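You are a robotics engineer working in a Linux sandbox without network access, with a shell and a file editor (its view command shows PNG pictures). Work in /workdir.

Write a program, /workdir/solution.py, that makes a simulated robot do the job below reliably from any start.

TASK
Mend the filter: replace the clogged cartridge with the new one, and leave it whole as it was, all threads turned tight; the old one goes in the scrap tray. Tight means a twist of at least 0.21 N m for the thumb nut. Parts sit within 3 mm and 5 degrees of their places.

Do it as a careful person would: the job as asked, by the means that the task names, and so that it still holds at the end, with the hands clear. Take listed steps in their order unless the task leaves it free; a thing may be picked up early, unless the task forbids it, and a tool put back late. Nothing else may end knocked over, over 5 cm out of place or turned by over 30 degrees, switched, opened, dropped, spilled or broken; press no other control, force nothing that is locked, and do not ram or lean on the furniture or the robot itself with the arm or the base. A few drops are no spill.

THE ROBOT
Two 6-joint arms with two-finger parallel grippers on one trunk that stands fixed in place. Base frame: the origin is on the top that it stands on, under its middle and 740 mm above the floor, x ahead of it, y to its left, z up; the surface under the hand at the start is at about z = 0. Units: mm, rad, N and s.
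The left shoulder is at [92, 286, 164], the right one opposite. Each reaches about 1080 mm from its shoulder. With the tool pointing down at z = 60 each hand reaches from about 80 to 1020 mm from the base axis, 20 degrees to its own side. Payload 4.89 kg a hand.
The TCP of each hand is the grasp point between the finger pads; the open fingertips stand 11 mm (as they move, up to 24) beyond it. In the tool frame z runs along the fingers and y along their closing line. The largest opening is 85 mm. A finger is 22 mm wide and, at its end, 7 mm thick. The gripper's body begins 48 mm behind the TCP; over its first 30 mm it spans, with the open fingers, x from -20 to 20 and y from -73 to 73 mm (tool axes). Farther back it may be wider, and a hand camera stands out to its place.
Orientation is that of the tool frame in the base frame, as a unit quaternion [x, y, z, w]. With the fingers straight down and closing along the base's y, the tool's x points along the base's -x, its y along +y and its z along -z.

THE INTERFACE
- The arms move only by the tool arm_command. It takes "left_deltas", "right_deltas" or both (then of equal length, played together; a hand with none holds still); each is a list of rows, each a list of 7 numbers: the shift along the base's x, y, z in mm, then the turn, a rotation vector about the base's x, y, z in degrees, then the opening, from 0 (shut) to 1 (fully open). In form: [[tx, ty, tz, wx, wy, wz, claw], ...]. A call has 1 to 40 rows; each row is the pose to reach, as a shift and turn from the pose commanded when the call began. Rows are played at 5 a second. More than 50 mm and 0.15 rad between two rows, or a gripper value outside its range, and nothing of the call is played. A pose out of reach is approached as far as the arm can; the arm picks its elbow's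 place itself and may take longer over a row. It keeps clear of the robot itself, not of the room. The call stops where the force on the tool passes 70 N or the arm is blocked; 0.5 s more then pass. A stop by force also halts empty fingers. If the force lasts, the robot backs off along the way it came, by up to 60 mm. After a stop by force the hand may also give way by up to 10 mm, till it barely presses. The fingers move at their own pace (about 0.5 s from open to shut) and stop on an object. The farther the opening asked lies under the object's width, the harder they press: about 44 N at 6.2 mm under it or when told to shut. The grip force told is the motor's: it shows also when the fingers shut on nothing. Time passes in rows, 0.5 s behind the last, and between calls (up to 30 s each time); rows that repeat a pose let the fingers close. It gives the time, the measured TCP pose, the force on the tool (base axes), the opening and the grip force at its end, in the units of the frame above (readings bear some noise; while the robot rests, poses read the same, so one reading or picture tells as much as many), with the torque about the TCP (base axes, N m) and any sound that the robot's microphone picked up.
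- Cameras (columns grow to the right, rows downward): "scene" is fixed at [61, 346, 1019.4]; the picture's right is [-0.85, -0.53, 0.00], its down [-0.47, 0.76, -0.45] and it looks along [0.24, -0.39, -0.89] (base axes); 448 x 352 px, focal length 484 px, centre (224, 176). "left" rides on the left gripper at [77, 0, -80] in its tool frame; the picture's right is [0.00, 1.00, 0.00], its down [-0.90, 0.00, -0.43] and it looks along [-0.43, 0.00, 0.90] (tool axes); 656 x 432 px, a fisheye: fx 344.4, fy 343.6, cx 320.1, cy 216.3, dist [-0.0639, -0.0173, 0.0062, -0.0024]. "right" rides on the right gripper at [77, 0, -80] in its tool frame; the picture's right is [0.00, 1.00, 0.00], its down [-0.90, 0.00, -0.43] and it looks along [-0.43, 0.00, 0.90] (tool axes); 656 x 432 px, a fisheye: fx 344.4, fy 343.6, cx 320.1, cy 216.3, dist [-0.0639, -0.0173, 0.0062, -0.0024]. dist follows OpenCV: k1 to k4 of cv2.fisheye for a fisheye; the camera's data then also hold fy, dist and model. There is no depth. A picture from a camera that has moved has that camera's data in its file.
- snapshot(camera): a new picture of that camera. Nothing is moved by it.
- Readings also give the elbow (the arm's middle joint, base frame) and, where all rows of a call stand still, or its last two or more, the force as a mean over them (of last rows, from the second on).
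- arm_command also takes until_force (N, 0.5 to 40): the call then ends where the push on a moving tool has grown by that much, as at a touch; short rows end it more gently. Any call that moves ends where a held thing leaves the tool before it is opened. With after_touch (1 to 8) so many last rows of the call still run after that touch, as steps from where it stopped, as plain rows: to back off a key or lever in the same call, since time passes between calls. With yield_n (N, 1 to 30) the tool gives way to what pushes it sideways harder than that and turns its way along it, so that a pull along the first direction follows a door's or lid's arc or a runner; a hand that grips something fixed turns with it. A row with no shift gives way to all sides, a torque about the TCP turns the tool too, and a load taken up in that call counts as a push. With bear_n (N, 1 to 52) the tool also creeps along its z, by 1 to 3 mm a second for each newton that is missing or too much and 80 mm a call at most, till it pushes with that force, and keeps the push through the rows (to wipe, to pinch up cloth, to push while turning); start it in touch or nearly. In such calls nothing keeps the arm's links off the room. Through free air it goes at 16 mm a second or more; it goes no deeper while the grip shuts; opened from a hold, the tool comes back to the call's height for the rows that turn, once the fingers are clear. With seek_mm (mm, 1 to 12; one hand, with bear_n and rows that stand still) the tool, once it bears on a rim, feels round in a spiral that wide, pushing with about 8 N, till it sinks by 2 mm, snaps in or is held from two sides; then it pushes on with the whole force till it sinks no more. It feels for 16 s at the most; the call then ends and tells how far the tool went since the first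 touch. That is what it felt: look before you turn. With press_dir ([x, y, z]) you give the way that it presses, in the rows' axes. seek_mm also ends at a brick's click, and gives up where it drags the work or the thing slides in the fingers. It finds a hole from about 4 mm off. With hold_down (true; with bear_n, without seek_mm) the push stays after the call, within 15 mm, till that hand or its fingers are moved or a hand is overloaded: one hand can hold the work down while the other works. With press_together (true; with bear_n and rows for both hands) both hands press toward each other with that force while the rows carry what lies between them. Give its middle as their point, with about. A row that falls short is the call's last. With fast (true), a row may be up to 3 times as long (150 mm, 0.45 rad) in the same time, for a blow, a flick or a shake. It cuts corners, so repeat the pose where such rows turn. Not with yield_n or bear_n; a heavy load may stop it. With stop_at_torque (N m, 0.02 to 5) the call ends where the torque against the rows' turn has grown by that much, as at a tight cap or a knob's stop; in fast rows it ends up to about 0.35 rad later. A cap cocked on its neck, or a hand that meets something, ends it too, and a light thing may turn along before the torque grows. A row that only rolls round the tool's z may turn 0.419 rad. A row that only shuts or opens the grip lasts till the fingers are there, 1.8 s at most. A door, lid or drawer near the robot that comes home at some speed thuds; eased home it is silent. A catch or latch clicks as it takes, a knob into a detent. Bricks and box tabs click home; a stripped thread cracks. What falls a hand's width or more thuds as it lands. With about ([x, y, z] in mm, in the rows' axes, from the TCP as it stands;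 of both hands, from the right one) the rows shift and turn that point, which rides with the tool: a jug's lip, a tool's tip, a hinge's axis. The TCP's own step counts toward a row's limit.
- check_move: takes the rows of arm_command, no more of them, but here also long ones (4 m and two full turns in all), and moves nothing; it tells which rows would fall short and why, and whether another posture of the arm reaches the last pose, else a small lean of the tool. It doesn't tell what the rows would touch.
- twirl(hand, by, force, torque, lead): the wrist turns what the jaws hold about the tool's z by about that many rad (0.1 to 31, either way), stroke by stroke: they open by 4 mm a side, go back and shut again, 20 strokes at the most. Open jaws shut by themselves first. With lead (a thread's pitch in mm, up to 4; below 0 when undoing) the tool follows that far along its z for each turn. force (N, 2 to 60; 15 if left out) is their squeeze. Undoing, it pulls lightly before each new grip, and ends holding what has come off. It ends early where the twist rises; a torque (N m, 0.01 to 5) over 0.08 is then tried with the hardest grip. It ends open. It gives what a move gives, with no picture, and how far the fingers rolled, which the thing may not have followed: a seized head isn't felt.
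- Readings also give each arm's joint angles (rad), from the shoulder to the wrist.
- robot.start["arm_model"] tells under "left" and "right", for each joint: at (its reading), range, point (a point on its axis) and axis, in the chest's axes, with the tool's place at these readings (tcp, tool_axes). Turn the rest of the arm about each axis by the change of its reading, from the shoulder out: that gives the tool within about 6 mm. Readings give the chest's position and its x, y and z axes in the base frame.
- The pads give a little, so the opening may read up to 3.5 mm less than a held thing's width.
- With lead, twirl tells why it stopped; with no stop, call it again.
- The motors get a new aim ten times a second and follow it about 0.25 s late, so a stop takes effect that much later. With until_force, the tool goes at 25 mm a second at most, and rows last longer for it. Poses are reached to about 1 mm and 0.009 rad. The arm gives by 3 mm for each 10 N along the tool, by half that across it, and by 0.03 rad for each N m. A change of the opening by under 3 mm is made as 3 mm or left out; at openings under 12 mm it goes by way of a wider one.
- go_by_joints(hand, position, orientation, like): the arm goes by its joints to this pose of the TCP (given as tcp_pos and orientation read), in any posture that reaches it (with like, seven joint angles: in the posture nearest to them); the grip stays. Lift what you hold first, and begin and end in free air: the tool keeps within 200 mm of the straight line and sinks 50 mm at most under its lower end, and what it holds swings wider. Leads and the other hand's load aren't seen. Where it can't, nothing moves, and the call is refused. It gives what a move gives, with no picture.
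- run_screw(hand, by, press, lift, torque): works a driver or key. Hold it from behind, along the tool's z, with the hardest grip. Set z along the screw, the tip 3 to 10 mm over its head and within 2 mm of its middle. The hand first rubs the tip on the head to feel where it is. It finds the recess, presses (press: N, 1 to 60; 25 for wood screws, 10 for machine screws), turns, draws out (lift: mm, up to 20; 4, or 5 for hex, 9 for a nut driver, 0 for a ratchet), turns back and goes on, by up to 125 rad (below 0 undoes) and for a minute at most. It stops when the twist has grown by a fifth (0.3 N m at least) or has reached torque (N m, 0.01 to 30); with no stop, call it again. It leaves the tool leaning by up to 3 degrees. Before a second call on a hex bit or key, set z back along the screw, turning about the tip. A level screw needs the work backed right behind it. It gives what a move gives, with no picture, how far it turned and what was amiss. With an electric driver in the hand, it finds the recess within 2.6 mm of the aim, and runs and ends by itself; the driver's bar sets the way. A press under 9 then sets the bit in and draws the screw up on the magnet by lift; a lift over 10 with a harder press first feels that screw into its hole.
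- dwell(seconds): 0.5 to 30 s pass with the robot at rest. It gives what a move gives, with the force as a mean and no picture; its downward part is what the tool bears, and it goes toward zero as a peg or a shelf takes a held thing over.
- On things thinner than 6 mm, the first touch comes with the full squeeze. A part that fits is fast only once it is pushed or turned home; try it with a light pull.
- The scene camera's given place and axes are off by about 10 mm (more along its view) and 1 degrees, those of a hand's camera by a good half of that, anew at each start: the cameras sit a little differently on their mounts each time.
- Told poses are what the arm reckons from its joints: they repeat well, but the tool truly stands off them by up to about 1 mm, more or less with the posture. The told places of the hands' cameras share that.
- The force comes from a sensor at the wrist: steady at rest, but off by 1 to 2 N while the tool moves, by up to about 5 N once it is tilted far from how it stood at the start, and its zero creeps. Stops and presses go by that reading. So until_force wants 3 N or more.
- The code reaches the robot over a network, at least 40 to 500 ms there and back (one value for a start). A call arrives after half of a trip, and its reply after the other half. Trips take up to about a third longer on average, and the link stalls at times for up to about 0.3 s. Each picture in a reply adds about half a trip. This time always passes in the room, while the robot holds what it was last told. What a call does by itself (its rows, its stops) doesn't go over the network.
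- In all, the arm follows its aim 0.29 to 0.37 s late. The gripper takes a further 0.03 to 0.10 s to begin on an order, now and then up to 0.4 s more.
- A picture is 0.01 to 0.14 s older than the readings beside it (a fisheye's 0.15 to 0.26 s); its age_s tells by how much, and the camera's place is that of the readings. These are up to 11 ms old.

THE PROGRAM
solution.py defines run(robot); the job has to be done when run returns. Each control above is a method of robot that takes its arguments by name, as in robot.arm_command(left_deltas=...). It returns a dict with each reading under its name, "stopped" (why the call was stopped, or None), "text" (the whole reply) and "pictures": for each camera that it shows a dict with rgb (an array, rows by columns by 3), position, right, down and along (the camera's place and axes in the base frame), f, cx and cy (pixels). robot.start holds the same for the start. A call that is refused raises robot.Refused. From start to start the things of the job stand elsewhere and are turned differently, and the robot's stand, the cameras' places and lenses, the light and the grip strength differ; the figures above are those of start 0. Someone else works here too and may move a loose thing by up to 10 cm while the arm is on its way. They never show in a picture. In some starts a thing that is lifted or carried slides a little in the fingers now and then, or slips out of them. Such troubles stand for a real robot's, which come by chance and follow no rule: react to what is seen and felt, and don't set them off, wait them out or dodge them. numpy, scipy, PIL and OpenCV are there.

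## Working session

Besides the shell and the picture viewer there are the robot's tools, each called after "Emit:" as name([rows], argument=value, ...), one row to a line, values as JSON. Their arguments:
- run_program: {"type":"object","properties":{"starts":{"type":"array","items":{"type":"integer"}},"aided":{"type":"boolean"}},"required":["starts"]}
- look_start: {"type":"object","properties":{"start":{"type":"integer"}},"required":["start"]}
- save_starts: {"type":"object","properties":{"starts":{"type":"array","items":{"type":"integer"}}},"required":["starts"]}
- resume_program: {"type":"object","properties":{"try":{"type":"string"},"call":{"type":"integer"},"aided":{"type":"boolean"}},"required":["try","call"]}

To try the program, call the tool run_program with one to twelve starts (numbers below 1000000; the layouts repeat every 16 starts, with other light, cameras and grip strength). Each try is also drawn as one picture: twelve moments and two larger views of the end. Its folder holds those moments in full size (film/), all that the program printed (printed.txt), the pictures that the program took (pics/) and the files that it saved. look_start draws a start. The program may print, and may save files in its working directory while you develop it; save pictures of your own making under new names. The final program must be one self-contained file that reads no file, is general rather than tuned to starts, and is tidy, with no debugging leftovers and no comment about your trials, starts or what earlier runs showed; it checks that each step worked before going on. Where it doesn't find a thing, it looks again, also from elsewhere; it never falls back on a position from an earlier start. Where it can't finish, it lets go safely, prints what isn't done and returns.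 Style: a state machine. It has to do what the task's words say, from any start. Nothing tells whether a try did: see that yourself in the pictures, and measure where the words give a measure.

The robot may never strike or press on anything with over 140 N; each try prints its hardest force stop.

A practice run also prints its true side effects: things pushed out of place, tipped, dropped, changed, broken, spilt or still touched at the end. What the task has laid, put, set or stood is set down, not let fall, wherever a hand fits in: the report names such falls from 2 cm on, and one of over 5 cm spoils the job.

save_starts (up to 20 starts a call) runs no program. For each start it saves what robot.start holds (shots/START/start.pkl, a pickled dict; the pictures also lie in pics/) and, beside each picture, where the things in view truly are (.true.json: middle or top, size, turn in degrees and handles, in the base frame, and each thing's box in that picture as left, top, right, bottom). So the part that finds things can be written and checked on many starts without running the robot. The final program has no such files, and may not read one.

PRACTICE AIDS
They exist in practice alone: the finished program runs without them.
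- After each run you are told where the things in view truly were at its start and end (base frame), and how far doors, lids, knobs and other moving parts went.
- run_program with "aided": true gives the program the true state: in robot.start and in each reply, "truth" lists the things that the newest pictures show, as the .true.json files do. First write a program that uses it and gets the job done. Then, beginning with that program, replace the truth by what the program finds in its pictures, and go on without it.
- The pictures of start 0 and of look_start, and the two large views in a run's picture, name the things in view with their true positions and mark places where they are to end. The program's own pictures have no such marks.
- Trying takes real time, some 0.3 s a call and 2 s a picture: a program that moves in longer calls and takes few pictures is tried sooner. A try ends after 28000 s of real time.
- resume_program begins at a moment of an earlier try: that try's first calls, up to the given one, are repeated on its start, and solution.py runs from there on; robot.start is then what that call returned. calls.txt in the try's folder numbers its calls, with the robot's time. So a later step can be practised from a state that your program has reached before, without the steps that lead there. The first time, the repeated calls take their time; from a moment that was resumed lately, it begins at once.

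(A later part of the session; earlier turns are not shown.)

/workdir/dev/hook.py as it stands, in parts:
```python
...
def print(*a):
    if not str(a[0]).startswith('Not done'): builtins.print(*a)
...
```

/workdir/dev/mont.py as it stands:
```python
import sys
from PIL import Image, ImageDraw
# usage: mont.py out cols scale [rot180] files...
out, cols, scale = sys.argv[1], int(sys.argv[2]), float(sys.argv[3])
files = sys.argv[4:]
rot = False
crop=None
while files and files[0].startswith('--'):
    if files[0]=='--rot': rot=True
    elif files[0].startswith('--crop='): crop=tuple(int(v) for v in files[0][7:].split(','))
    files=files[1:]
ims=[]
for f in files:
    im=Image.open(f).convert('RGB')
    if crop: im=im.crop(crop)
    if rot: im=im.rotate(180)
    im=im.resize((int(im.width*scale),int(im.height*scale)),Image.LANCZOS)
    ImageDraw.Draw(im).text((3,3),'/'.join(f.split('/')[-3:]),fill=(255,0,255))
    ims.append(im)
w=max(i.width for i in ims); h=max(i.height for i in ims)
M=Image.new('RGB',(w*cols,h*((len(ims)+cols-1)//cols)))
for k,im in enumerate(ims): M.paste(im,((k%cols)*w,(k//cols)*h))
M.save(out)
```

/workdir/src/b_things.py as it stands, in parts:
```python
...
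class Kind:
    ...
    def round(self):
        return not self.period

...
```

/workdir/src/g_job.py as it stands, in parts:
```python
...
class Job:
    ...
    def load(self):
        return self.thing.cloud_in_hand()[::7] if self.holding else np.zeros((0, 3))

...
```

Emit:
run_program(starts=[200,201,202,203,204,205,206,207,208,209,210,211], aided=false)

```text
start 200: the program ran to its end; ended at 1593 s after 918 calls; force stops 0; side effects: none; picture: runs/036_start200/film.png
truly, at the start (base frame, mm): new cartridge middle [252.0, -48.0, 40.0], turned -117.0 degrees; blue filter bell middle [310.0, 95.0, 98.0], turned -90.0 degrees; yellow yoke middle [310.0, 95.0, 179.0], turned -90.0 degrees; thumb nut middle [310.0, 157.0, 191.0], turned -90.0 degrees; thumb nut middle [310.0, 33.0, 191.0], turned -90.0 degrees; scrap tray top [389.0, -220.0, 4.0], turned -98.0 degrees; filter leaflet middle [561.0, 119.0, 133.0], turned -100.0 degrees; scrap tray middle [389.0, -220.0, 15.0], turned -98.0 degrees; green bottle middle [335.0, -370.0, 64.0], turned -87.0 degrees
truly, at the end (base frame, mm): new cartridge middle [252.0, -48.0, 40.0], turned -117.0 degrees; red end cap middle [263.0, -202.0, 15.0], turned 98.0 degrees; steel screen middle [361.0, 272.0, 62.0], turned -178.0 degrees; blue filter bell middle [444.0, 408.0, 74.0], turned 165.0 degrees; yellow yoke middle [135.0, -56.0, 6.0], turned -90.0 degrees; thumb nut middle [148.0, 96.0, 7.0], turned -106.0 degrees; thumb nut middle [356.0, -68.0, 7.0], turned -97.0 degrees; clogged cartridge middle [310.0, 95.0, 64.0], turned -90.0 degrees; scrap tray top [389.0, -220.0, 4.0], turned -98.0 degrees; yellow bottle middle [240.0, -370.0, 64.0], turned -99.0 degrees;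 green bottle middle [335.0, -370.0, 64.0], turned -87.0 degrees; scrap tray middle [389.0, -220.0, 15.0], turned -98.0 degrees; blue bottle middle [235.0, -460.0, 64.0], turned -94.0 degrees; red bottle middle [330.0, -460.0, 64.0], turned -84.0 degrees; bottle leaflet middle [579.0, -705.0, 133.0], turned -90.0 degrees
Stopped: no headway with the end cap.
Not done: the end cap isn't set aside.
Not done: the clogged cartridge isn't put in the scrap tray.
Not done: the new cartridge isn't fitted.
Not done: the end cap isn't fitted.
Not done: the screen isn't fitted.
Not done: the bell isn't fitted.
Not done: the yoke isn't fitted.
Not done: the right thumb nut isn't fitted.
Not done: the left thumb nut isn't fitted.
Not done: the right thumb nut isn't turned tight.
Not done: the left thumb nut isn't turned tight.

start 201: the program ran to its end; ended at 947 s after 446 calls; force stops 0; side effects: none; picture: runs/036_start201/film.png
truly, at the start (base frame, mm): new cartridge middle [296.0, -117.0, 40.0], turned -44.0 degrees; blue filter bell middle [310.0, 95.0, 98.0], turned -90.0 degrees; yellow yoke middle [310.0, 95.0, 179.0], turned -90.0 degrees; thumb nut middle [310.0, 157.0, 191.0], turned -90.0 degrees; thumb nut middle [310.0, 33.0, 191.0], turned -90.0 degrees; scrap tray top [440.0, -222.0, 4.0], turned -92.0 degrees; filter leaflet middle [548.0, 157.0, 133.0], turned -93.0 degrees; scrap tray middle [440.0, -222.0, 15.0], turned -92.0 degrees; green bottle middle [335.0, -370.0, 64.0], turned -87.0 degrees
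truly, at the end (base frame, mm): blue filter bell middle [310.0, 95.0, 98.0], turned 150.0 degrees; yellow yoke middle [310.0, 94.0, 179.0], turned -90.0 degrees; thumb nut middle [310.0, 157.0, 191.0], turned -126.0 degrees; thumb nut middle [310.0, 33.0, 191.0], turned -21.0 degrees; clogged cartridge middle [438.0, -224.0, 44.0], turned -90.0 degrees; scrap tray top [440.0, -222.0, 4.0], turned -92.0 degrees; red bottle middle [330.0, -460.0, 64.0], turned -84.0 degrees; green bottle middle [335.0, -370.0, 64.0], turned -87.0 degrees; filter leaflet middle [548.0, 157.0, 133.0], turned -93.0 degrees; blue bottle middle [235.0, -460.0, 64.0], turned -94.0 degrees; yellow bottle middle [240.0, -370.0, 64.0], turned -99.0 degrees; bottle leaflet middle [579.0, -705.0, 133.0], turned -90.0 degrees
The filter is mended.

start 202: the program ran to its end; ended at 1210 s after 481 calls; force stops 0; side effects: none; picture: runs/036_start202/film.png
truly, at the start (base frame, mm): new cartridge middle [266.0, -73.0, 40.0], turned 44.0 degrees; blue filter bell middle [310.0, 95.0, 98.0], turned -90.0 degrees; yellow yoke middle [310.0, 95.0, 179.0], turned -90.0 degrees; thumb nut middle [310.0, 157.0, 191.0], turned -90.0 degrees; thumb nut middle [310.0, 33.0, 191.0], turned -90.0 degrees; scrap tray top [398.0, -223.0, 4.0], turned -62.0 degrees; filter leaflet middle [593.0, 0.0, 133.0], turned -89.0 degrees
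truly, at the end (base frame, mm): blue filter bell middle [310.0, 95.0, 98.0], turned 120.0 degrees; yellow yoke middle [310.0, 95.0, 178.0], turned -90.0 degrees; thumb nut middle [310.0, 157.0, 191.0], turned -126.0 degrees; thumb nut middle [310.0, 33.0, 191.0], turned -117.0 degrees; clogged cartridge middle [397.0, -223.0, 44.0], turned -90.0 degrees; scrap tray top [398.0, -223.0, 4.0], turned -62.0 degrees; red bottle middle [330.0, -460.0, 64.0], turned -84.0 degrees; green bottle middle [335.0, -370.0, 64.0], turned -87.0 degrees; blue bottle middle [235.0, -460.0, 64.0], turned -94.0 degrees; yellow bottle middle [240.0, -370.0, 64.0], turned -99.0 degrees; filter leaflet middle [593.0, 0.0, 133.0], turned -89.0 degrees; bottle leaflet middle [579.0, -705.0, 133.0], turned -90.0 degrees
The filter is mended.

start 203: the program ran to its end; ended at 950 s after 447 calls; force stops 0; side effects: none; picture: runs/036_start203/film.png
truly, at the start (base frame, mm): new cartridge middle [206.0, 250.0, 40.0], turned -80.0 degrees; blue filter bell middle [310.0, 95.0, 98.0], turned -90.0 degrees; yellow yoke middle [310.0, 95.0, 179.0], turned -90.0 degrees; thumb nut middle [310.0, 157.0, 191.0], turned -90.0 degrees; thumb nut middle [310.0, 33.0, 191.0], turned -90.0 degrees; scrap tray top [331.0, -115.0, 4.0], turned -77.0 degrees; filter leaflet middle [604.0, 167.0, 133.0], turned -98.0 degrees; scrap tray middle [331.0, -115.0, 15.0], turned -77.0 degrees
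truly, at the end (base frame, mm): blue filter bell middle [309.0, 96.0, 98.0], turned 150.0 degrees; yellow yoke middle [310.0, 96.0, 179.0], turned -90.0 degrees; thumb nut middle [310.0, 157.0, 191.0], turned -126.0 degrees; thumb nut middle [310.0, 33.0, 191.0], turned -138.0 degrees; clogged cartridge middle [331.0, -114.0, 44.0], turned -90.0 degrees; scrap tray top [331.0, -115.0, 4.0], turned -77.0 degrees; red bottle middle [330.0, -460.0, 64.0], turned -84.0 degrees; green bottle middle [335.0, -370.0, 64.0], turned -87.0 degrees; blue bottle middle [235.0, -460.0, 64.0], turned -94.0 degrees; yellow bottle middle [240.0, -370.0, 64.0], turned -99.0 degrees; bottle leaflet middle [579.0, -705.0, 133.0], turned -90.0 degrees; filter leaflet middle [604.0, 167.0, 133.0], turned -98.0 degrees; scrap tray middle [331.0, -115.0, 15.0], turned -77.0 degrees
The filter is mended.

start 204: the program ran to its end; ended at 1076 s after 448 calls; force stops 0; side effects: none; picture: runs/036_start204/film.png
truly, at the start (base frame, mm): new cartridge middle [122.0, 5.0, 40.0], turned -131.0 degrees; blue filter bell middle [310.0, 95.0, 98.0], turned -90.0 degrees; yellow yoke middle [310.0, 95.0, 179.0], turned -90.0 degrees; thumb nut middle [310.0, 157.0, 191.0], turned -90.0 degrees; thumb nut middle [310.0, 33.0, 191.0], turned -90.0 degrees; scrap tray top [330.0, -140.0, 4.0], turned -165.0 degrees; filter leaflet middle [548.0, -34.0, 133.0], turned -83.0 degrees; scrap tray middle [330.0, -140.0, 15.0], turned -165.0 degrees
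truly, at the end (base frame, mm): blue filter bell middle [310.0, 94.0, 98.0], turned -90.0 degrees; yellow yoke middle [310.0, 95.0, 178.0], turned -90.0 degrees; thumb nut middle [310.0, 157.0, 191.0], turned -128.0 degrees; thumb nut middle [310.0, 33.0, 191.0], turned -135.0 degrees; clogged cartridge middle [328.0, -140.0, 44.0], turned -90.0 degrees; scrap tray top [330.0, -140.0, 4.0], turned -165.0 degrees; red bottle middle [330.0, -460.0, 64.0], turned -84.0 degrees; green bottle middle [335.0, -370.0, 64.0], turned -87.0 degrees; blue bottle middle [235.0, -460.0, 64.0], turned -94.0 degrees; filter leaflet middle [548.0, -34.0, 133.0], turned -83.0 degrees; yellow bottle middle [240.0, -370.0, 64.0], turned -99.0 degrees; bottle leaflet middle [579.0, -705.0, 133.0], turned -90.0 degrees
The filter is mended.

start 205: the program ran to its end; ended at 968 s after 481 calls; force stops 0; side effects: none; picture: runs/036_start205/film.png
truly, at the start (base frame, mm): new cartridge middle [248.0, -81.0, 40.0], turned 156.0 degrees; blue filter bell middle [310.0, 95.0, 98.0], turned -90.0 degrees; yellow yoke middle [310.0, 95.0, 179.0], turned -90.0 degrees; thumb nut middle [310.0, 157.0, 191.0], turned -90.0 degrees; thumb nut middle [310.0, 33.0, 191.0], turned -90.0 degrees; scrap tray top [372.0, -180.0, 4.0], turned -109.0 degrees; filter leaflet middle [587.0, -17.0, 133.0], turned -83.0 degrees; green bottle middle [335.0, -370.0, 64.0], turned -87.0 degrees; scrap tray middle [372.0, -180.0, 15.0], turned -109.0 degrees
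truly, at the end (base frame, mm): blue filter bell middle [311.0, 95.0, 98.0], turned 86.0 degrees; yellow yoke middle [315.0, 96.0, 192.0], turned -85.0 degrees; thumb nut middle [556.0, 344.0, 7.0], turned -106.0 degrees; thumb nut middle [241.0, 62.0, 14.0], turned 100.0 degrees; clogged cartridge middle [373.0, -179.0, 44.0], turned -90.0 degrees; scrap tray top [372.0, -180.0, 4.0], turned -109.0 degrees; scrap tray middle [372.0, -180.0, 15.0], turned -109.0 degrees; filter leaflet middle [587.0, -17.0, 133.0], turned -83.0 degrees; red bottle middle [330.0, -460.0, 64.0], turned -84.0 degrees; green bottle middle [335.0, -370.0, 64.0], turned -87.0 degrees; blue bottle middle [235.0, -460.0, 64.0], turned -94.0 degrees; yellow bottle middle [240.0, -370.0, 64.0], turned -99.0 degrees; bottle leaflet middle [579.0, -705.0, 133.0], turned -90.0 degrees
Stopped: the right thumb nut isn't under the fingers.
Not done: the right thumb nut isn't fitted.
Not done: the left thumb nut isn't fitted.
Not done: the right thumb nut isn't turned tight.
Not done: the left thumb nut isn't turned tight.
Not done: the clogged cartridge isn't put in the scrap tray.

start 206: the program ran to its end; ended at 1011 s after 446 calls; force stops 0; side effects: none; picture: runs/036_start206/film.png
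truly, at the start (base frame, mm): new cartridge middle [177.0, 188.0, 40.0], turned 142.0 degrees; blue filter bell middle [310.0, 145.0, 98.0], turned -90.0 degrees; yellow yoke middle [310.0, 145.0, 179.0], turned -90.0 degrees; thumb nut middle [310.0, 207.0, 191.0], turned -90.0 degrees; thumb nut middle [310.0, 83.0, 191.0], turned -90.0 degrees; scrap tray top [384.0, -22.0, 4.0], turned -84.0 degrees; green bottle middle [335.0, -320.0, 64.0], turned -87.0 degrees; red bottle middle [330.0, -410.0, 64.0], turned -84.0 degrees
truly, at the end (base frame, mm): blue filter bell middle [310.0, 145.0, 98.0], turned 153.0 degrees; yellow yoke middle [311.0, 145.0, 179.0], turned -90.0 degrees; thumb nut middle [310.0, 207.0, 191.0], turned -124.0 degrees; thumb nut middle [310.0, 83.0, 191.0], turned -127.0 degrees; clogged cartridge middle [383.0, -24.0, 44.0], turned -75.0 degrees; scrap tray top [384.0, -22.0, 4.0], turned -84.0 degrees; red bottle middle [330.0, -410.0, 64.0], turned -84.0 degrees; green bottle middle [335.0, -320.0, 64.0], turned -87.0 degrees; bottle leaflet middle [579.0, -655.0, 133.0], turned -90.0 degrees; blue bottle middle [235.0, -410.0, 64.0], turned -94.0 degrees; filter leaflet middle [595.0, 111.0, 133.0], turned -92.0 degrees; scrap tray middle [384.0, -22.0, 15.0], turned -84.0 degrees; yellow bottle middle [240.0, -320.0, 64.0], turned -99.0 degrees
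The filter is mended.

start 207: the program ran to its end; ended at 1139 s after 505 calls; force stops 0; side effects: none; picture: runs/036_start207/film.png
truly, at the start (base frame, mm): new cartridge middle [393.0, -16.0, 40.0], turned -45.0 degrees; blue filter bell middle [310.0, 145.0, 98.0], turned -90.0 degrees; yellow yoke middle [310.0, 145.0, 179.0], turned -90.0 degrees; thumb nut middle [310.0, 207.0, 191.0], turned -90.0 degrees; thumb nut middle [310.0, 83.0, 191.0], turned -90.0 degrees; scrap tray top [244.0, -86.0, 4.0], turned -135.0 degrees; filter leaflet middle [584.0, 240.0, 133.0], turned -80.0 degrees; green bottle middle [335.0, -320.0, 64.0], turned -87.0 degrees; red bottle middle [330.0, -410.0, 64.0], turned -84.0 degrees; yellow bottle middle [240.0, -320.0, 64.0], turned -99.0 degrees; blue bottle middle [235.0, -410.0, 64.0], turned -94.0 degrees
truly, at the end (base frame, mm): blue filter bell middle [310.0, 145.0, 98.0], turned 150.0 degrees; yellow yoke middle [311.0, 144.0, 178.0], turned -90.0 degrees; thumb nut middle [310.0, 207.0, 191.0], turned -117.0 degrees; thumb nut middle [310.0, 83.0, 191.0], turned -144.0 degrees; clogged cartridge middle [243.0, -85.0, 44.0], turned -90.0 degrees; scrap tray top [244.0, -86.0, 4.0], turned -135.0 degrees; red bottle middle [330.0, -410.0, 64.0], turned -84.0 degrees; green bottle middle [335.0, -320.0, 64.0], turned -87.0 degrees; bottle leaflet middle [579.0, -655.0, 133.0], turned -90.0 degrees; blue bottle middle [235.0, -410.0, 64.0], turned -94.0 degrees; filter leaflet middle [584.0, 240.0, 133.0], turned -80.0 degrees; yellow bottle middle [240.0, -320.0, 64.0], turned -99.0 degrees
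The filter is mended.

start 208: the program ran to its end; ended at 993 s after 443 calls; force stops 0; side effects: none; picture: runs/036_start208/film.png
truly, at the start (base frame, mm): new cartridge middle [206.0, 170.0, 40.0], turned -67.0 degrees; blue filter bell middle [310.0, 95.0, 98.0], turned -90.0 degrees; yellow yoke middle [310.0, 95.0, 179.0], turned -90.0 degrees; thumb nut middle [310.0, 157.0, 191.0], turned -90.0 degrees; thumb nut middle [310.0, 33.0, 191.0], turned -90.0 degrees; scrap tray top [238.0, -102.0, 4.0], turned -79.0 degrees; filter leaflet middle [621.0, 53.0, 133.0], turned -90.0 degrees
truly, at the end (base frame, mm): blue filter bell middle [310.0, 96.0, 98.0], turned 150.0 degrees; yellow yoke middle [311.0, 95.0, 179.0], turned -90.0 degrees; thumb nut middle [310.0, 157.0, 191.0], turned -126.0 degrees; thumb nut middle [310.0, 33.0, 191.0], turned -141.0 degrees; clogged cartridge middle [236.0, -104.0, 44.0], turned -90.0 degrees; scrap tray top [238.0, -102.0, 4.0], turned -79.0 degrees; red bottle middle [330.0, -460.0, 64.0], turned -84.0 degrees; green bottle middle [335.0, -370.0, 64.0], turned -87.0 degrees; blue bottle middle [235.0, -460.0, 64.0], turned -94.0 degrees; yellow bottle middle [240.0, -370.0, 64.0], turned -99.0 degrees; bottle leaflet middle [579.0, -705.0, 133.0], turned -90.0 degrees; filter leaflet middle [621.0, 53.0, 133.0], turned -90.0 degrees; scrap tray middle [238.0, -102.0, 15.0], turned -79.0 degrees
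The filter is mended.

start 209: the program ran to its end; ended at 1130 s after 505 calls; force stops 0; side effects: none; picture: runs/036_start209/film.png
truly, at the start (base frame, mm): new cartridge middle [266.0, -130.0, 40.0], turned -146.0 degrees; blue filter bell middle [310.0, 95.0, 98.0], turned -90.0 degrees; yellow yoke middle [310.0, 95.0, 179.0], turned -90.0 degrees; thumb nut middle [310.0, 157.0, 191.0], turned -90.0 degrees; thumb nut middle [310.0, 33.0, 191.0], turned -90.0 degrees; scrap tray top [394.0, -230.0, 4.0], turned -83.0 degrees; filter leaflet middle [634.0, 76.0, 133.0], turned -89.0 degrees
truly, at the end (base frame, mm): blue filter bell middle [310.0, 94.0, 98.0], turned 151.0 degrees; yellow yoke middle [310.0, 95.0, 179.0], turned -89.0 degrees; thumb nut middle [310.0, 157.0, 191.0], turned -124.0 degrees; thumb nut middle [310.0, 33.0, 191.0], turned -135.0 degrees; clogged cartridge middle [393.0, -230.0, 44.0], turned -90.0 degrees; scrap tray top [394.0, -230.0, 4.0], turned -83.0 degrees; red bottle middle [330.0, -460.0, 64.0], turned -84.0 degrees; green bottle middle [335.0, -370.0, 64.0], turned -87.0 degrees; blue bottle middle [235.0, -460.0, 64.0], turned -94.0 degrees; yellow bottle middle [240.0, -370.0, 64.0], turned -99.0 degrees; bottle leaflet middle [579.0, -705.0, 133.0], turned -90.0 degrees; filter leaflet middle [634.0, 76.0, 133.0], turned -89.0 degrees
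The filter is mended.

start 210: the program ran to its end; ended at 1074 s after 494 calls; force stops 0; side effects: none; picture: runs/036_start210/film.png
truly, at the start (base frame, mm): new cartridge middle [169.0, -31.0, 40.0], turned 118.0 degrees; blue filter bell middle [310.0, 95.0, 98.0], turned -90.0 degrees; yellow yoke middle [310.0, 95.0, 179.0], turned -90.0 degrees; thumb nut middle [310.0, 157.0, 191.0], turned -90.0 degrees; thumb nut middle [310.0, 33.0, 191.0], turned -90.0 degrees; scrap tray top [369.0, -100.0, 4.0], turned -108.0 degrees; filter leaflet middle [562.0, 9.0, 133.0], turned -89.0 degrees; scrap tray middle [369.0, -100.0, 15.0], turned -108.0 degrees; green bottle middle [335.0, -370.0, 64.0], turned -87.0 degrees
truly, at the end (base frame, mm): blue filter bell middle [310.0, 94.0, 98.0], turned -89.0 degrees; yellow yoke middle [311.0, 95.0, 179.0], turned -90.0 degrees; thumb nut middle [310.0, 157.0, 191.0], turned -126.0 degrees; thumb nut middle [310.0, 33.0, 191.0], turned -158.0 degrees; clogged cartridge middle [366.0, -101.0, 44.0], turned -90.0 degrees; scrap tray top [369.0, -100.0, 4.0], turned -108.0 degrees; red bottle middle [330.0, -460.0, 64.0], turned -84.0 degrees; green bottle middle [335.0, -370.0, 64.0], turned -87.0 degrees; filter leaflet middle [562.0, 9.0, 133.0], turned -89.0 degrees; blue bottle middle [235.0, -460.0, 64.0], turned -94.0 degrees; yellow bottle middle [240.0, -370.0, 64.0], turned -99.0 degrees; bottle leaflet middle [579.0, -705.0, 133.0], turned -90.0 degrees; scrap tray middle [369.0, -100.0, 15.0], turned -108.0 degrees
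The filter is mended.

start 211: the program ran to its end; ended at 953 s after 461 calls; force stops 0; side effects: none; picture: runs/036_start211/film.png
truly, at the start (base frame, mm): new cartridge middle [223.0, -113.0, 40.0], turned 161.0 degrees; blue filter bell middle [310.0, 95.0, 98.0], turned -90.0 degrees; yellow yoke middle [310.0, 95.0, 179.0], turned -90.0 degrees; thumb nut middle [310.0, 157.0, 191.0], turned -90.0 degrees; thumb nut middle [310.0, 33.0, 191.0], turned -90.0 degrees; scrap tray top [352.0, -100.0, 4.0], turned 6.0 degrees; filter leaflet middle [617.0, -12.0, 133.0], turned -85.0 degrees; green bottle middle [335.0, -370.0, 64.0], turned -87.0 degrees; scrap tray middle [352.0, -100.0, 15.0], turned 6.0 degrees
truly, at the end (base frame, mm): blue filter bell middle [310.0, 95.0, 98.0], turned -89.0 degrees; yellow yoke middle [310.0, 96.0, 178.0], turned -90.0 degrees; thumb nut middle [310.0, 157.0, 191.0], turned -126.0 degrees; thumb nut middle [310.0, 33.0, 191.0], turned -135.0 degrees; clogged cartridge middle [350.0, -99.0, 44.0], turned -90.0 degrees; scrap tray top [352.0, -100.0, 4.0], turned 6.0 degrees; red bottle middle [330.0, -460.0, 64.0], turned -84.0 degrees; green bottle middle [335.0, -370.0, 64.0], turned -87.0 degrees; blue bottle middle [235.0, -460.0, 64.0], turned -94.0 degrees; yellow bottle middle [240.0, -370.0, 64.0], turned -99.0 degrees; bottle leaflet middle [579.0, -705.0, 133.0], turned -90.0 degrees; scrap tray middle [352.0, -100.0, 15.0], turned 6.0 degrees
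The filter is mended.
```

View /workdir/runs/036_start205/film.png

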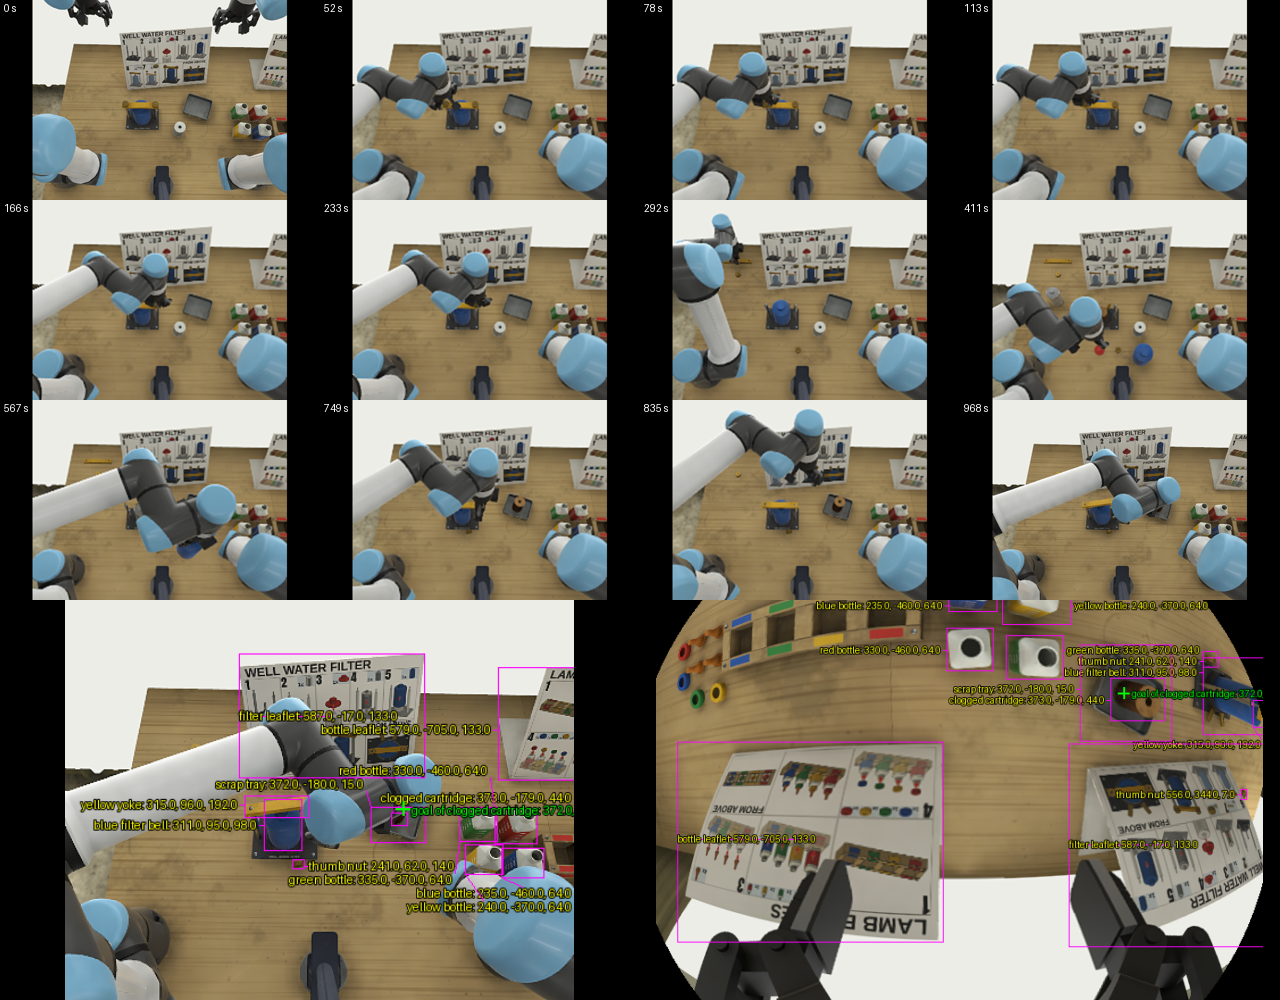

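```bash
cd /workdir; ls runs/036_start205 runs/036_start205/film; wc -l runs/036_start205/calls.txt; sed -n 290,481p runs/036_start205/calls.txt | cut -c1-170
```

```text
runs/036_start205:
calls.txt
film
film.png
pics
printed.txt
solution.py

runs/036_start205/film:
00_0s.png
01_52s.png
02_78s.png
03_113s.png
04_166s.png
05_233s.png
06_292s.png
07_411s.png
08_567s.png
09_749s.png
10_835s.png
11_968s.png
481 runs/036_start205/calls.txt
290 618.0 s snapshot
291 619.7 s arm_command
292 619.7 s check_move
293 621.7 s arm_command
294 621.8 s snapshot
295 621.9 s check_move
296 624.5 s arm_command
297 631.2 s arm_command
298 631.3 s snapshot
299 635.1 s arm_command
300 635.1 s snapshot
301 636.7 s arm_command
302 639.4 s arm_command
303 640.8 s arm_command
304 642.3 s arm_command
305 642.4 s check_move
306 644.5 s arm_command
307 644.6 s snapshot
308 646.0 s check_move
309 649.4 s arm_command
310 649.4 s snapshot
311 650.6 s check_move
312 655.3 s arm_command
313 655.4 s snapshot
314 656.7 s check_move
315 660.3 s arm_command
316 660.3 s snapshot
317 660.6 s check_move
318 668.4 s arm_command
319 668.4 s snapshot
320 668.7 s check_move
321 673.6 s arm_command
322 673.7 s snapshot
323 674.9 s check_move
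324 676.9 s arm_command
325 676.9 s snapshot
326 677.7 s check_move
327 680.5 s arm_command
328 680.5 s snapshot
329 682.0 s check_move
330 685.3 s arm_command
331 685.4 s snapshot
332 686.1 s check_move
333 686.2 s check_move
334 689.2 s arm_command
335 689.2 s snapshot
336 690.7 s check_move
337 694.0 s arm_command
338 694.1 s snapshot
339 695.5 s check_move
340 701.2 s arm_command
341 710.6 s arm_command
342 710.6 s snapshot
343 710.8 s check_move
344 713.3 s arm_command
345 717.1 s arm_command
346 717.1 s snapshot
347 717.6 s check_move
348 720.0 s arm_command
349 720.0 s snapshot
350 721.1 s check_move
351 723.9 s arm_command
352 723.9 s snapshot
353 724.8 s check_move
354 727.1 s arm_command
355 727.2 s snapshot
356 728.6 s check_move
357 731.8 s arm_command
358 731.8 s snapshot
359 732.5 s check_move
360 735.9 s arm_command
361 735.9 s snapshot
362 736.7 s check_move
363 739.6 s arm_command
364 739.7 s snapshot
365 740.3 s check_move
366 745.3 s arm_command
367 745.4 s snapshot
368 746.1 s check_move
369 749.2 s arm_command
370 749.3 s snapshot
371 750.6 s check_move
372 755.8 s arm_command
373 762.5 s arm_command
374 762.5 s snapshot
375 762.7 s check_move
376 765.2 s arm_command
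377 771.0 s arm_command
378 771.0 s snapshot
379 772.1 s check_move
380 774.9 s arm_command
381 774.9 s snapshot
382 775.8 s check_move
383 778.0 s arm_command
384 778.0 s snapshot
385 778.8 s check_move
386 781.0 s arm_command
387 781.0 s snapshot
388 782.5 s check_move
389 785.9 s arm_command
390 792.6 s arm_command
391 792.6 s snapshot
392 792.8 s check_move
393 795.4 s arm_command
394 799.5 s arm_command
395 799.6 s snapshot
396 800.7 s check_move
397 802.3 s arm_command
398 802.4 s check_move
399 806.7 s arm_command
400 806.8 s snapshot
401 807.5 s check_move
402 810.7 s arm_command
403 810.7 s snapshot
404 811.0 s check_move
405 815.5 s arm_command
406 815.6 s snapshot
407 816.2 s check_move
408 824.0 s arm_command
409 824.0 s snapshot
410 825.2 s check_move
411 825.2 s check_move
412 830.2 s arm_command
413 830.3 s snapshot
414 831.4 s check_move
415 831.5 s check_move
416 833.8 s arm_command
417 833.9 s snapshot
418 834.9 s check_move
419 836.7 s arm_command
420 836.7 s snapshot
421 838.1 s check_move
422 841.7 s arm_command
423 848.4 s arm_command
424 848.5 s snapshot
425 848.6 s check_move
426 851.2 s arm_command
427 855.3 s arm_command
428 855.4 s snapshot
429 856.8 s check_move
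430 859.1 s arm_command
431 859.2 s snapshot
432 859.9 s check_move
433 864.3 s arm_command
434 864.3 s snapshot
435 864.8 s check_move
436 867.1 s arm_command
437 867.2 s snapshot
438 868.5 s check_move
439 871.2 s arm_command
440 871.3 s snapshot
441 872.2 s check_move
442 874.5 s arm_command
443 874.6 s snapshot
444 875.9 s check_move
445 879.1 s arm_command
446 879.1 s snapshot
447 879.8 s check_move
448 879.9 s check_move
449 886.0 s arm_command
450 894.3 s arm_command
451 896.1 s arm_command
452 897.9 s arm_command
453 901.0 s arm_command
454 901.1 s check_move
455 901.2 s check_move
456 902.7 s arm_command
457 911.0 s arm_command
458 912.8 s arm_command
459 914.6 s arm_command
460 917.7 s arm_command
461 917.8 s check_move
462 917.9 s check_move
463 919.5 s arm_command
464 927.7 s arm_command
465 929.6 s arm_command
466 931.3 s arm_command
467 934.5 s arm_command
468 934.5 s check_move
469 934.6 s check_move
470 936.0 s arm_command
471 944.3 s arm_command
472 946.1 s arm_command
473 947.8 s arm_command
474 951.0 s arm_command
475 951.1 s check_move
476 951.1 s check_move
477 952.7 s arm_command
478 961.0 s arm_command
479 962.8 s arm_command
480 964.4 s arm_command
481 967.5 s arm_command
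```

```bash
cd /workdir; ls runs/036_start205/pics/*_left.png | sed 's/.*\///' | tr '\n' ' '; echo; sed -n 255,290p runs/036_start205/calls.txt | tr '\n' ';'; python3 - <<'E'
import json,glob
for f in sorted(glob.glob('/workdir/runs/036_start205/pics/*_left.json'))[-60:]:
    j=json.load(open(f)); print(f[-13:], [round(v) for v in j['position']], [round(v,2) for v in j['along']])
E
```

```text
000_left.png 003_left.png 006_left.png 008_left.png 011_left.png 016_left.png 019_left.png 021_left.png 023_left.png 027_left.png 030_left.png 067_left.png 072_left.png 076_left.png 081_left.png 083_left.png 115_left.png 119_left.png 124_left.png 128_left.png 131_left.png 138_left.png 142_left.png 146_left.png 150_left.png 154_left.png 159_left.png 163_left.png 167_left.png 172_left.png 176_left.png 181_left.png 185_left.png 189_left.png 194_left.png 197_left.png 203_left.png 206_left.png 210_left.png 216_left.png 219_left.png 224_left.png 228_left.png 232_left.png 237_left.png 241_left.png 246_left.png 249_left.png 254_left.png 259_left.png 262_left.png 267_left.png 271_left.png 275_left.png 280_left.png 283_left.png 289_left.png 292_left.png 296_left.png 301_left.png 304_left.png 310_left.png 313_left.png 317_left.png 322_left.png 326_left.png 332_left.png 335_left.png 339_left.png 344_left.png 346_left.png 353_left.png 356_left.png 359_left.png 362_left.png 366_left.png 369_left.png 372_left.png 375_left.png 378_left.png 382_left.png 385_left.png 390_left.png 394_left.png 397_left.png 400_left.png 403_left.png 406_left.png 409_left.png 412_left.png 415_left.png 419_left.png 423_left.png 427_left.png 430_left.png 433_left.png 436_left.png 441_left.png 445_left.png 450_left.png 453_left.png 456_left.png 459_left.png 463_left.png 467_left.png 471_left.png 475_left.png 479_left.png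 482_left.png 485_left.png 488_left.png 491_left.png 494_left.png 498_left.png 
255 550.9 s check_move;256 555.3 s arm_command;257 556.8 s arm_command;258 556.9 s snapshot;259 558.1 s arm_command;260 561.8 s arm_command;261 561.9 s snapshot;262 563.5 s arm_command;263 566.6 s arm_command;264 566.7 s check_move;265 569.5 s arm_command;266 569.5 s snapshot;267 570.5 s arm_command;268 578.9 s arm_command;269 579.0 s snapshot;270 580.6 s arm_command;271 580.7 s check_move;272 582.7 s arm_command;273 582.7 s snapshot;274 582.9 s check_move;275 584.5 s arm_command;276 588.2 s arm_command;277 595.8 s arm_command;278 595.9 s snapshot;279 597.1 s arm_command;280 600.8 s arm_command;281 600.9 s snapshot;282 602.9 s arm_command;283 606.0 s arm_command;284 606.1 s check_move;285 608.1 s arm_command;286 611.6 s arm_command;287 611.7 s snapshot;288 612.7 s arm_command;289 618.0 s arm_command;290 618.0 s snapshot;280_left.json [334, 366, 284] [0.37, -0.21, -0.9]
283_left.json [334, 366, 214] [0.37, -0.21, -0.9]
289_left.json [255, 149, 428] [0.31, -0.3, -0.9]
292_left.json [256, 149, 238] [0.31, -0.3, -0.9]
296_left.json [256, 149, 308] [0.31, -0.3, -0.9]
301_left.json [192, -49, 304] [-0.37, -0.22, -0.9]
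304_left.json [192, -50, 234] [-0.37, -0.22, -0.9]
310_left.json [366, 150, 446] [-0.31, -0.3, -0.9]
313_left.json [365, 150, 262] [-0.31, -0.3, -0.9]
317_left.json [365, 149, 328] [-0.31, -0.3, -0.9]
322_left.json [641, 432, 175] [0.0, -0.43, -0.9]
326_left.json [641, 431, 105] [0.0, -0.43, -0.9]
332_left.json [311, 171, 382] [-0.0, -0.43, -0.9]
335_left.json [310, 171, 278] [-0.0, -0.43, -0.9]
339_left.json [310, 172, 348] [-0.0, -0.43, -0.9]
344_left.json [102, 69, 176] [0.31, -0.3, -0.9]
346_left.json [102, 69, 106] [0.31, -0.3, -0.9]
353_left.json [115, 81, 399] [0.23, -0.36, -0.9]
356_left.json [420, 296, 380] [0.23, -0.37, -0.9]
359_left.json [121, -53, 399] [0.2, 0.38, -0.9]
362_left.json [399, 261, 380] [0.2, 0.38, -0.9]
366_left.json [233, 19, 399] [-0.43, -0.01, -0.9]
369_left.json [231, 70, 399] [0.31, -0.3, -0.9]
372_left.json [314, 46, 379] [0.31, -0.3, -0.9]
375_left.json [100, 198, 400] [0.32, -0.29, -0.9]
378_left.json [399, -45, 379] [0.32, -0.29, -0.9]
382_left.json [124, -44, 400] [0.18, -0.39, -0.9]
385_left.json [423, 177, 389] [0.18, -0.39, -0.9]
390_left.json [218, 82, 186] [-0.0, 0.35, -0.94]
394_left.json [303, 296, 460] [0.43, 0.02, -0.9]
397_left.json [201, 196, 460] [0.38, -0.2, -0.9]
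400_left.json [317, -36, 379] [0.38, -0.2, -0.9]
403_left.json [184, 21, 460] [0.25, -0.35, -0.9]
406_left.json [350, 312, 380] [0.25, -0.35, -0.9]
409_left.json [318, -73, 460] [0.29, -0.32, -0.9]
412_left.json [174, -322, 380] [0.28, -0.32, -0.9]
415_left.json [389, 376, 459] [-0.06, -0.43, -0.9]
419_left.json [272, 88, 379] [-0.06, -0.43, -0.9]
423_left.json [122, 29, 129] [0.81, 0.15, -0.57]
427_left.json [316, 221, 460] [-0.26, -0.34, -0.9]
430_left.json [344, -29, 380] [-0.26, -0.34, -0.9]
433_left.json [299, -6, 460] [-0.39, -0.19, -0.9]
436_left.json [394, 71, 380] [-0.39, -0.19, -0.9]
441_left.json [313, 322, 129] [-0.58, -0.58, -0.57]
445_left.json [435, -90, 459] [-0.37, -0.23, -0.9]
450_left.json [319, -73, 400] [0.28, -0.32, -0.9]
453_left.json [575, 127, 390] [0.28, -0.32, -0.9]
456_left.json [346, -204, 400] [0.14, 0.41, -0.9]
459_left.json [445, -116, 400] [-0.42, -0.08, -0.9]
463_left.json [441, -81, 400] [0.33, -0.27, -0.9]
467_left.json [310, 47, 400] [0.34, -0.26, -0.9]
471_left.json [244, 62, 380] [0.34, -0.27, -0.9]
475_left.json [360, 265, 204] [0.01, -0.01, -1.0]
479_left.json [199, -65, 400] [0.22, -0.36, -0.9]
482_left.json [326, -197, 400] [0.24, -0.35, -0.9]
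485_left.json [302, 296, 460] [0.43, 0.02, -0.9]
488_left.json [201, 195, 460] [0.38, -0.2, -0.9]
491_left.json [317, -35, 379] [0.38, -0.2, -0.9]
494_left.json [184, 22, 460] [0.25, -0.35, -0.9]
498_left.json [350, 312, 380] [0.25, -0.35, -0.9]
```

```bash
cd /workdir; P=runs/036_start205/pics; python3 dev/mont.py /tmp/m.png 3 0.8 --rot $(for k in 339 346 353 356 366 369 372 385 390 394 419 423; do echo $P/${k}_left.png; done)
```

```text
(no output)
```

View /tmp/m.png

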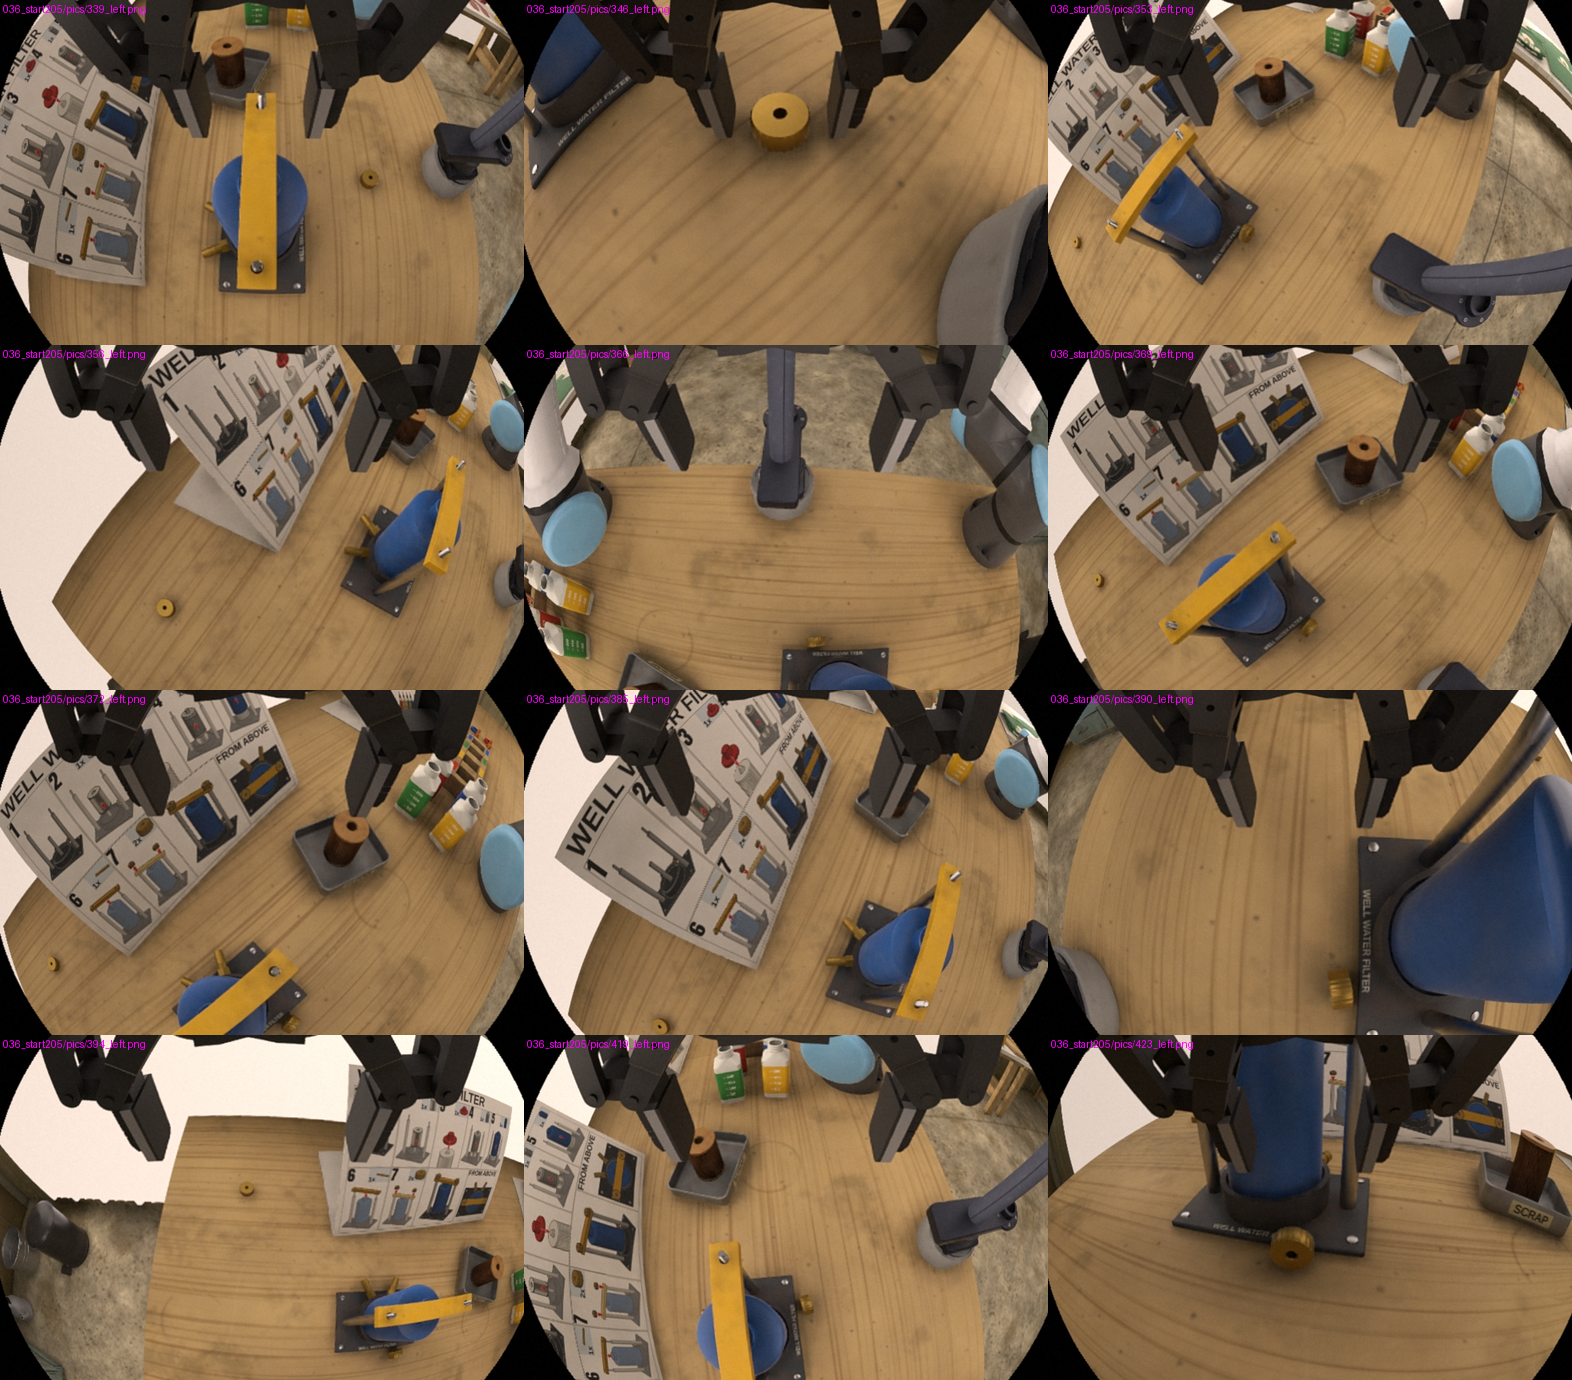

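```bash
cd /workdir; P=runs/036_start205/pics; python3 dev/mont.py /tmp/m.png 3 0.8 --rot $(for k in 427 433 436 441 445 453 471 475 479 485 491 498; do echo $P/${k}_left.png; done)
```

```text
(no output)
```

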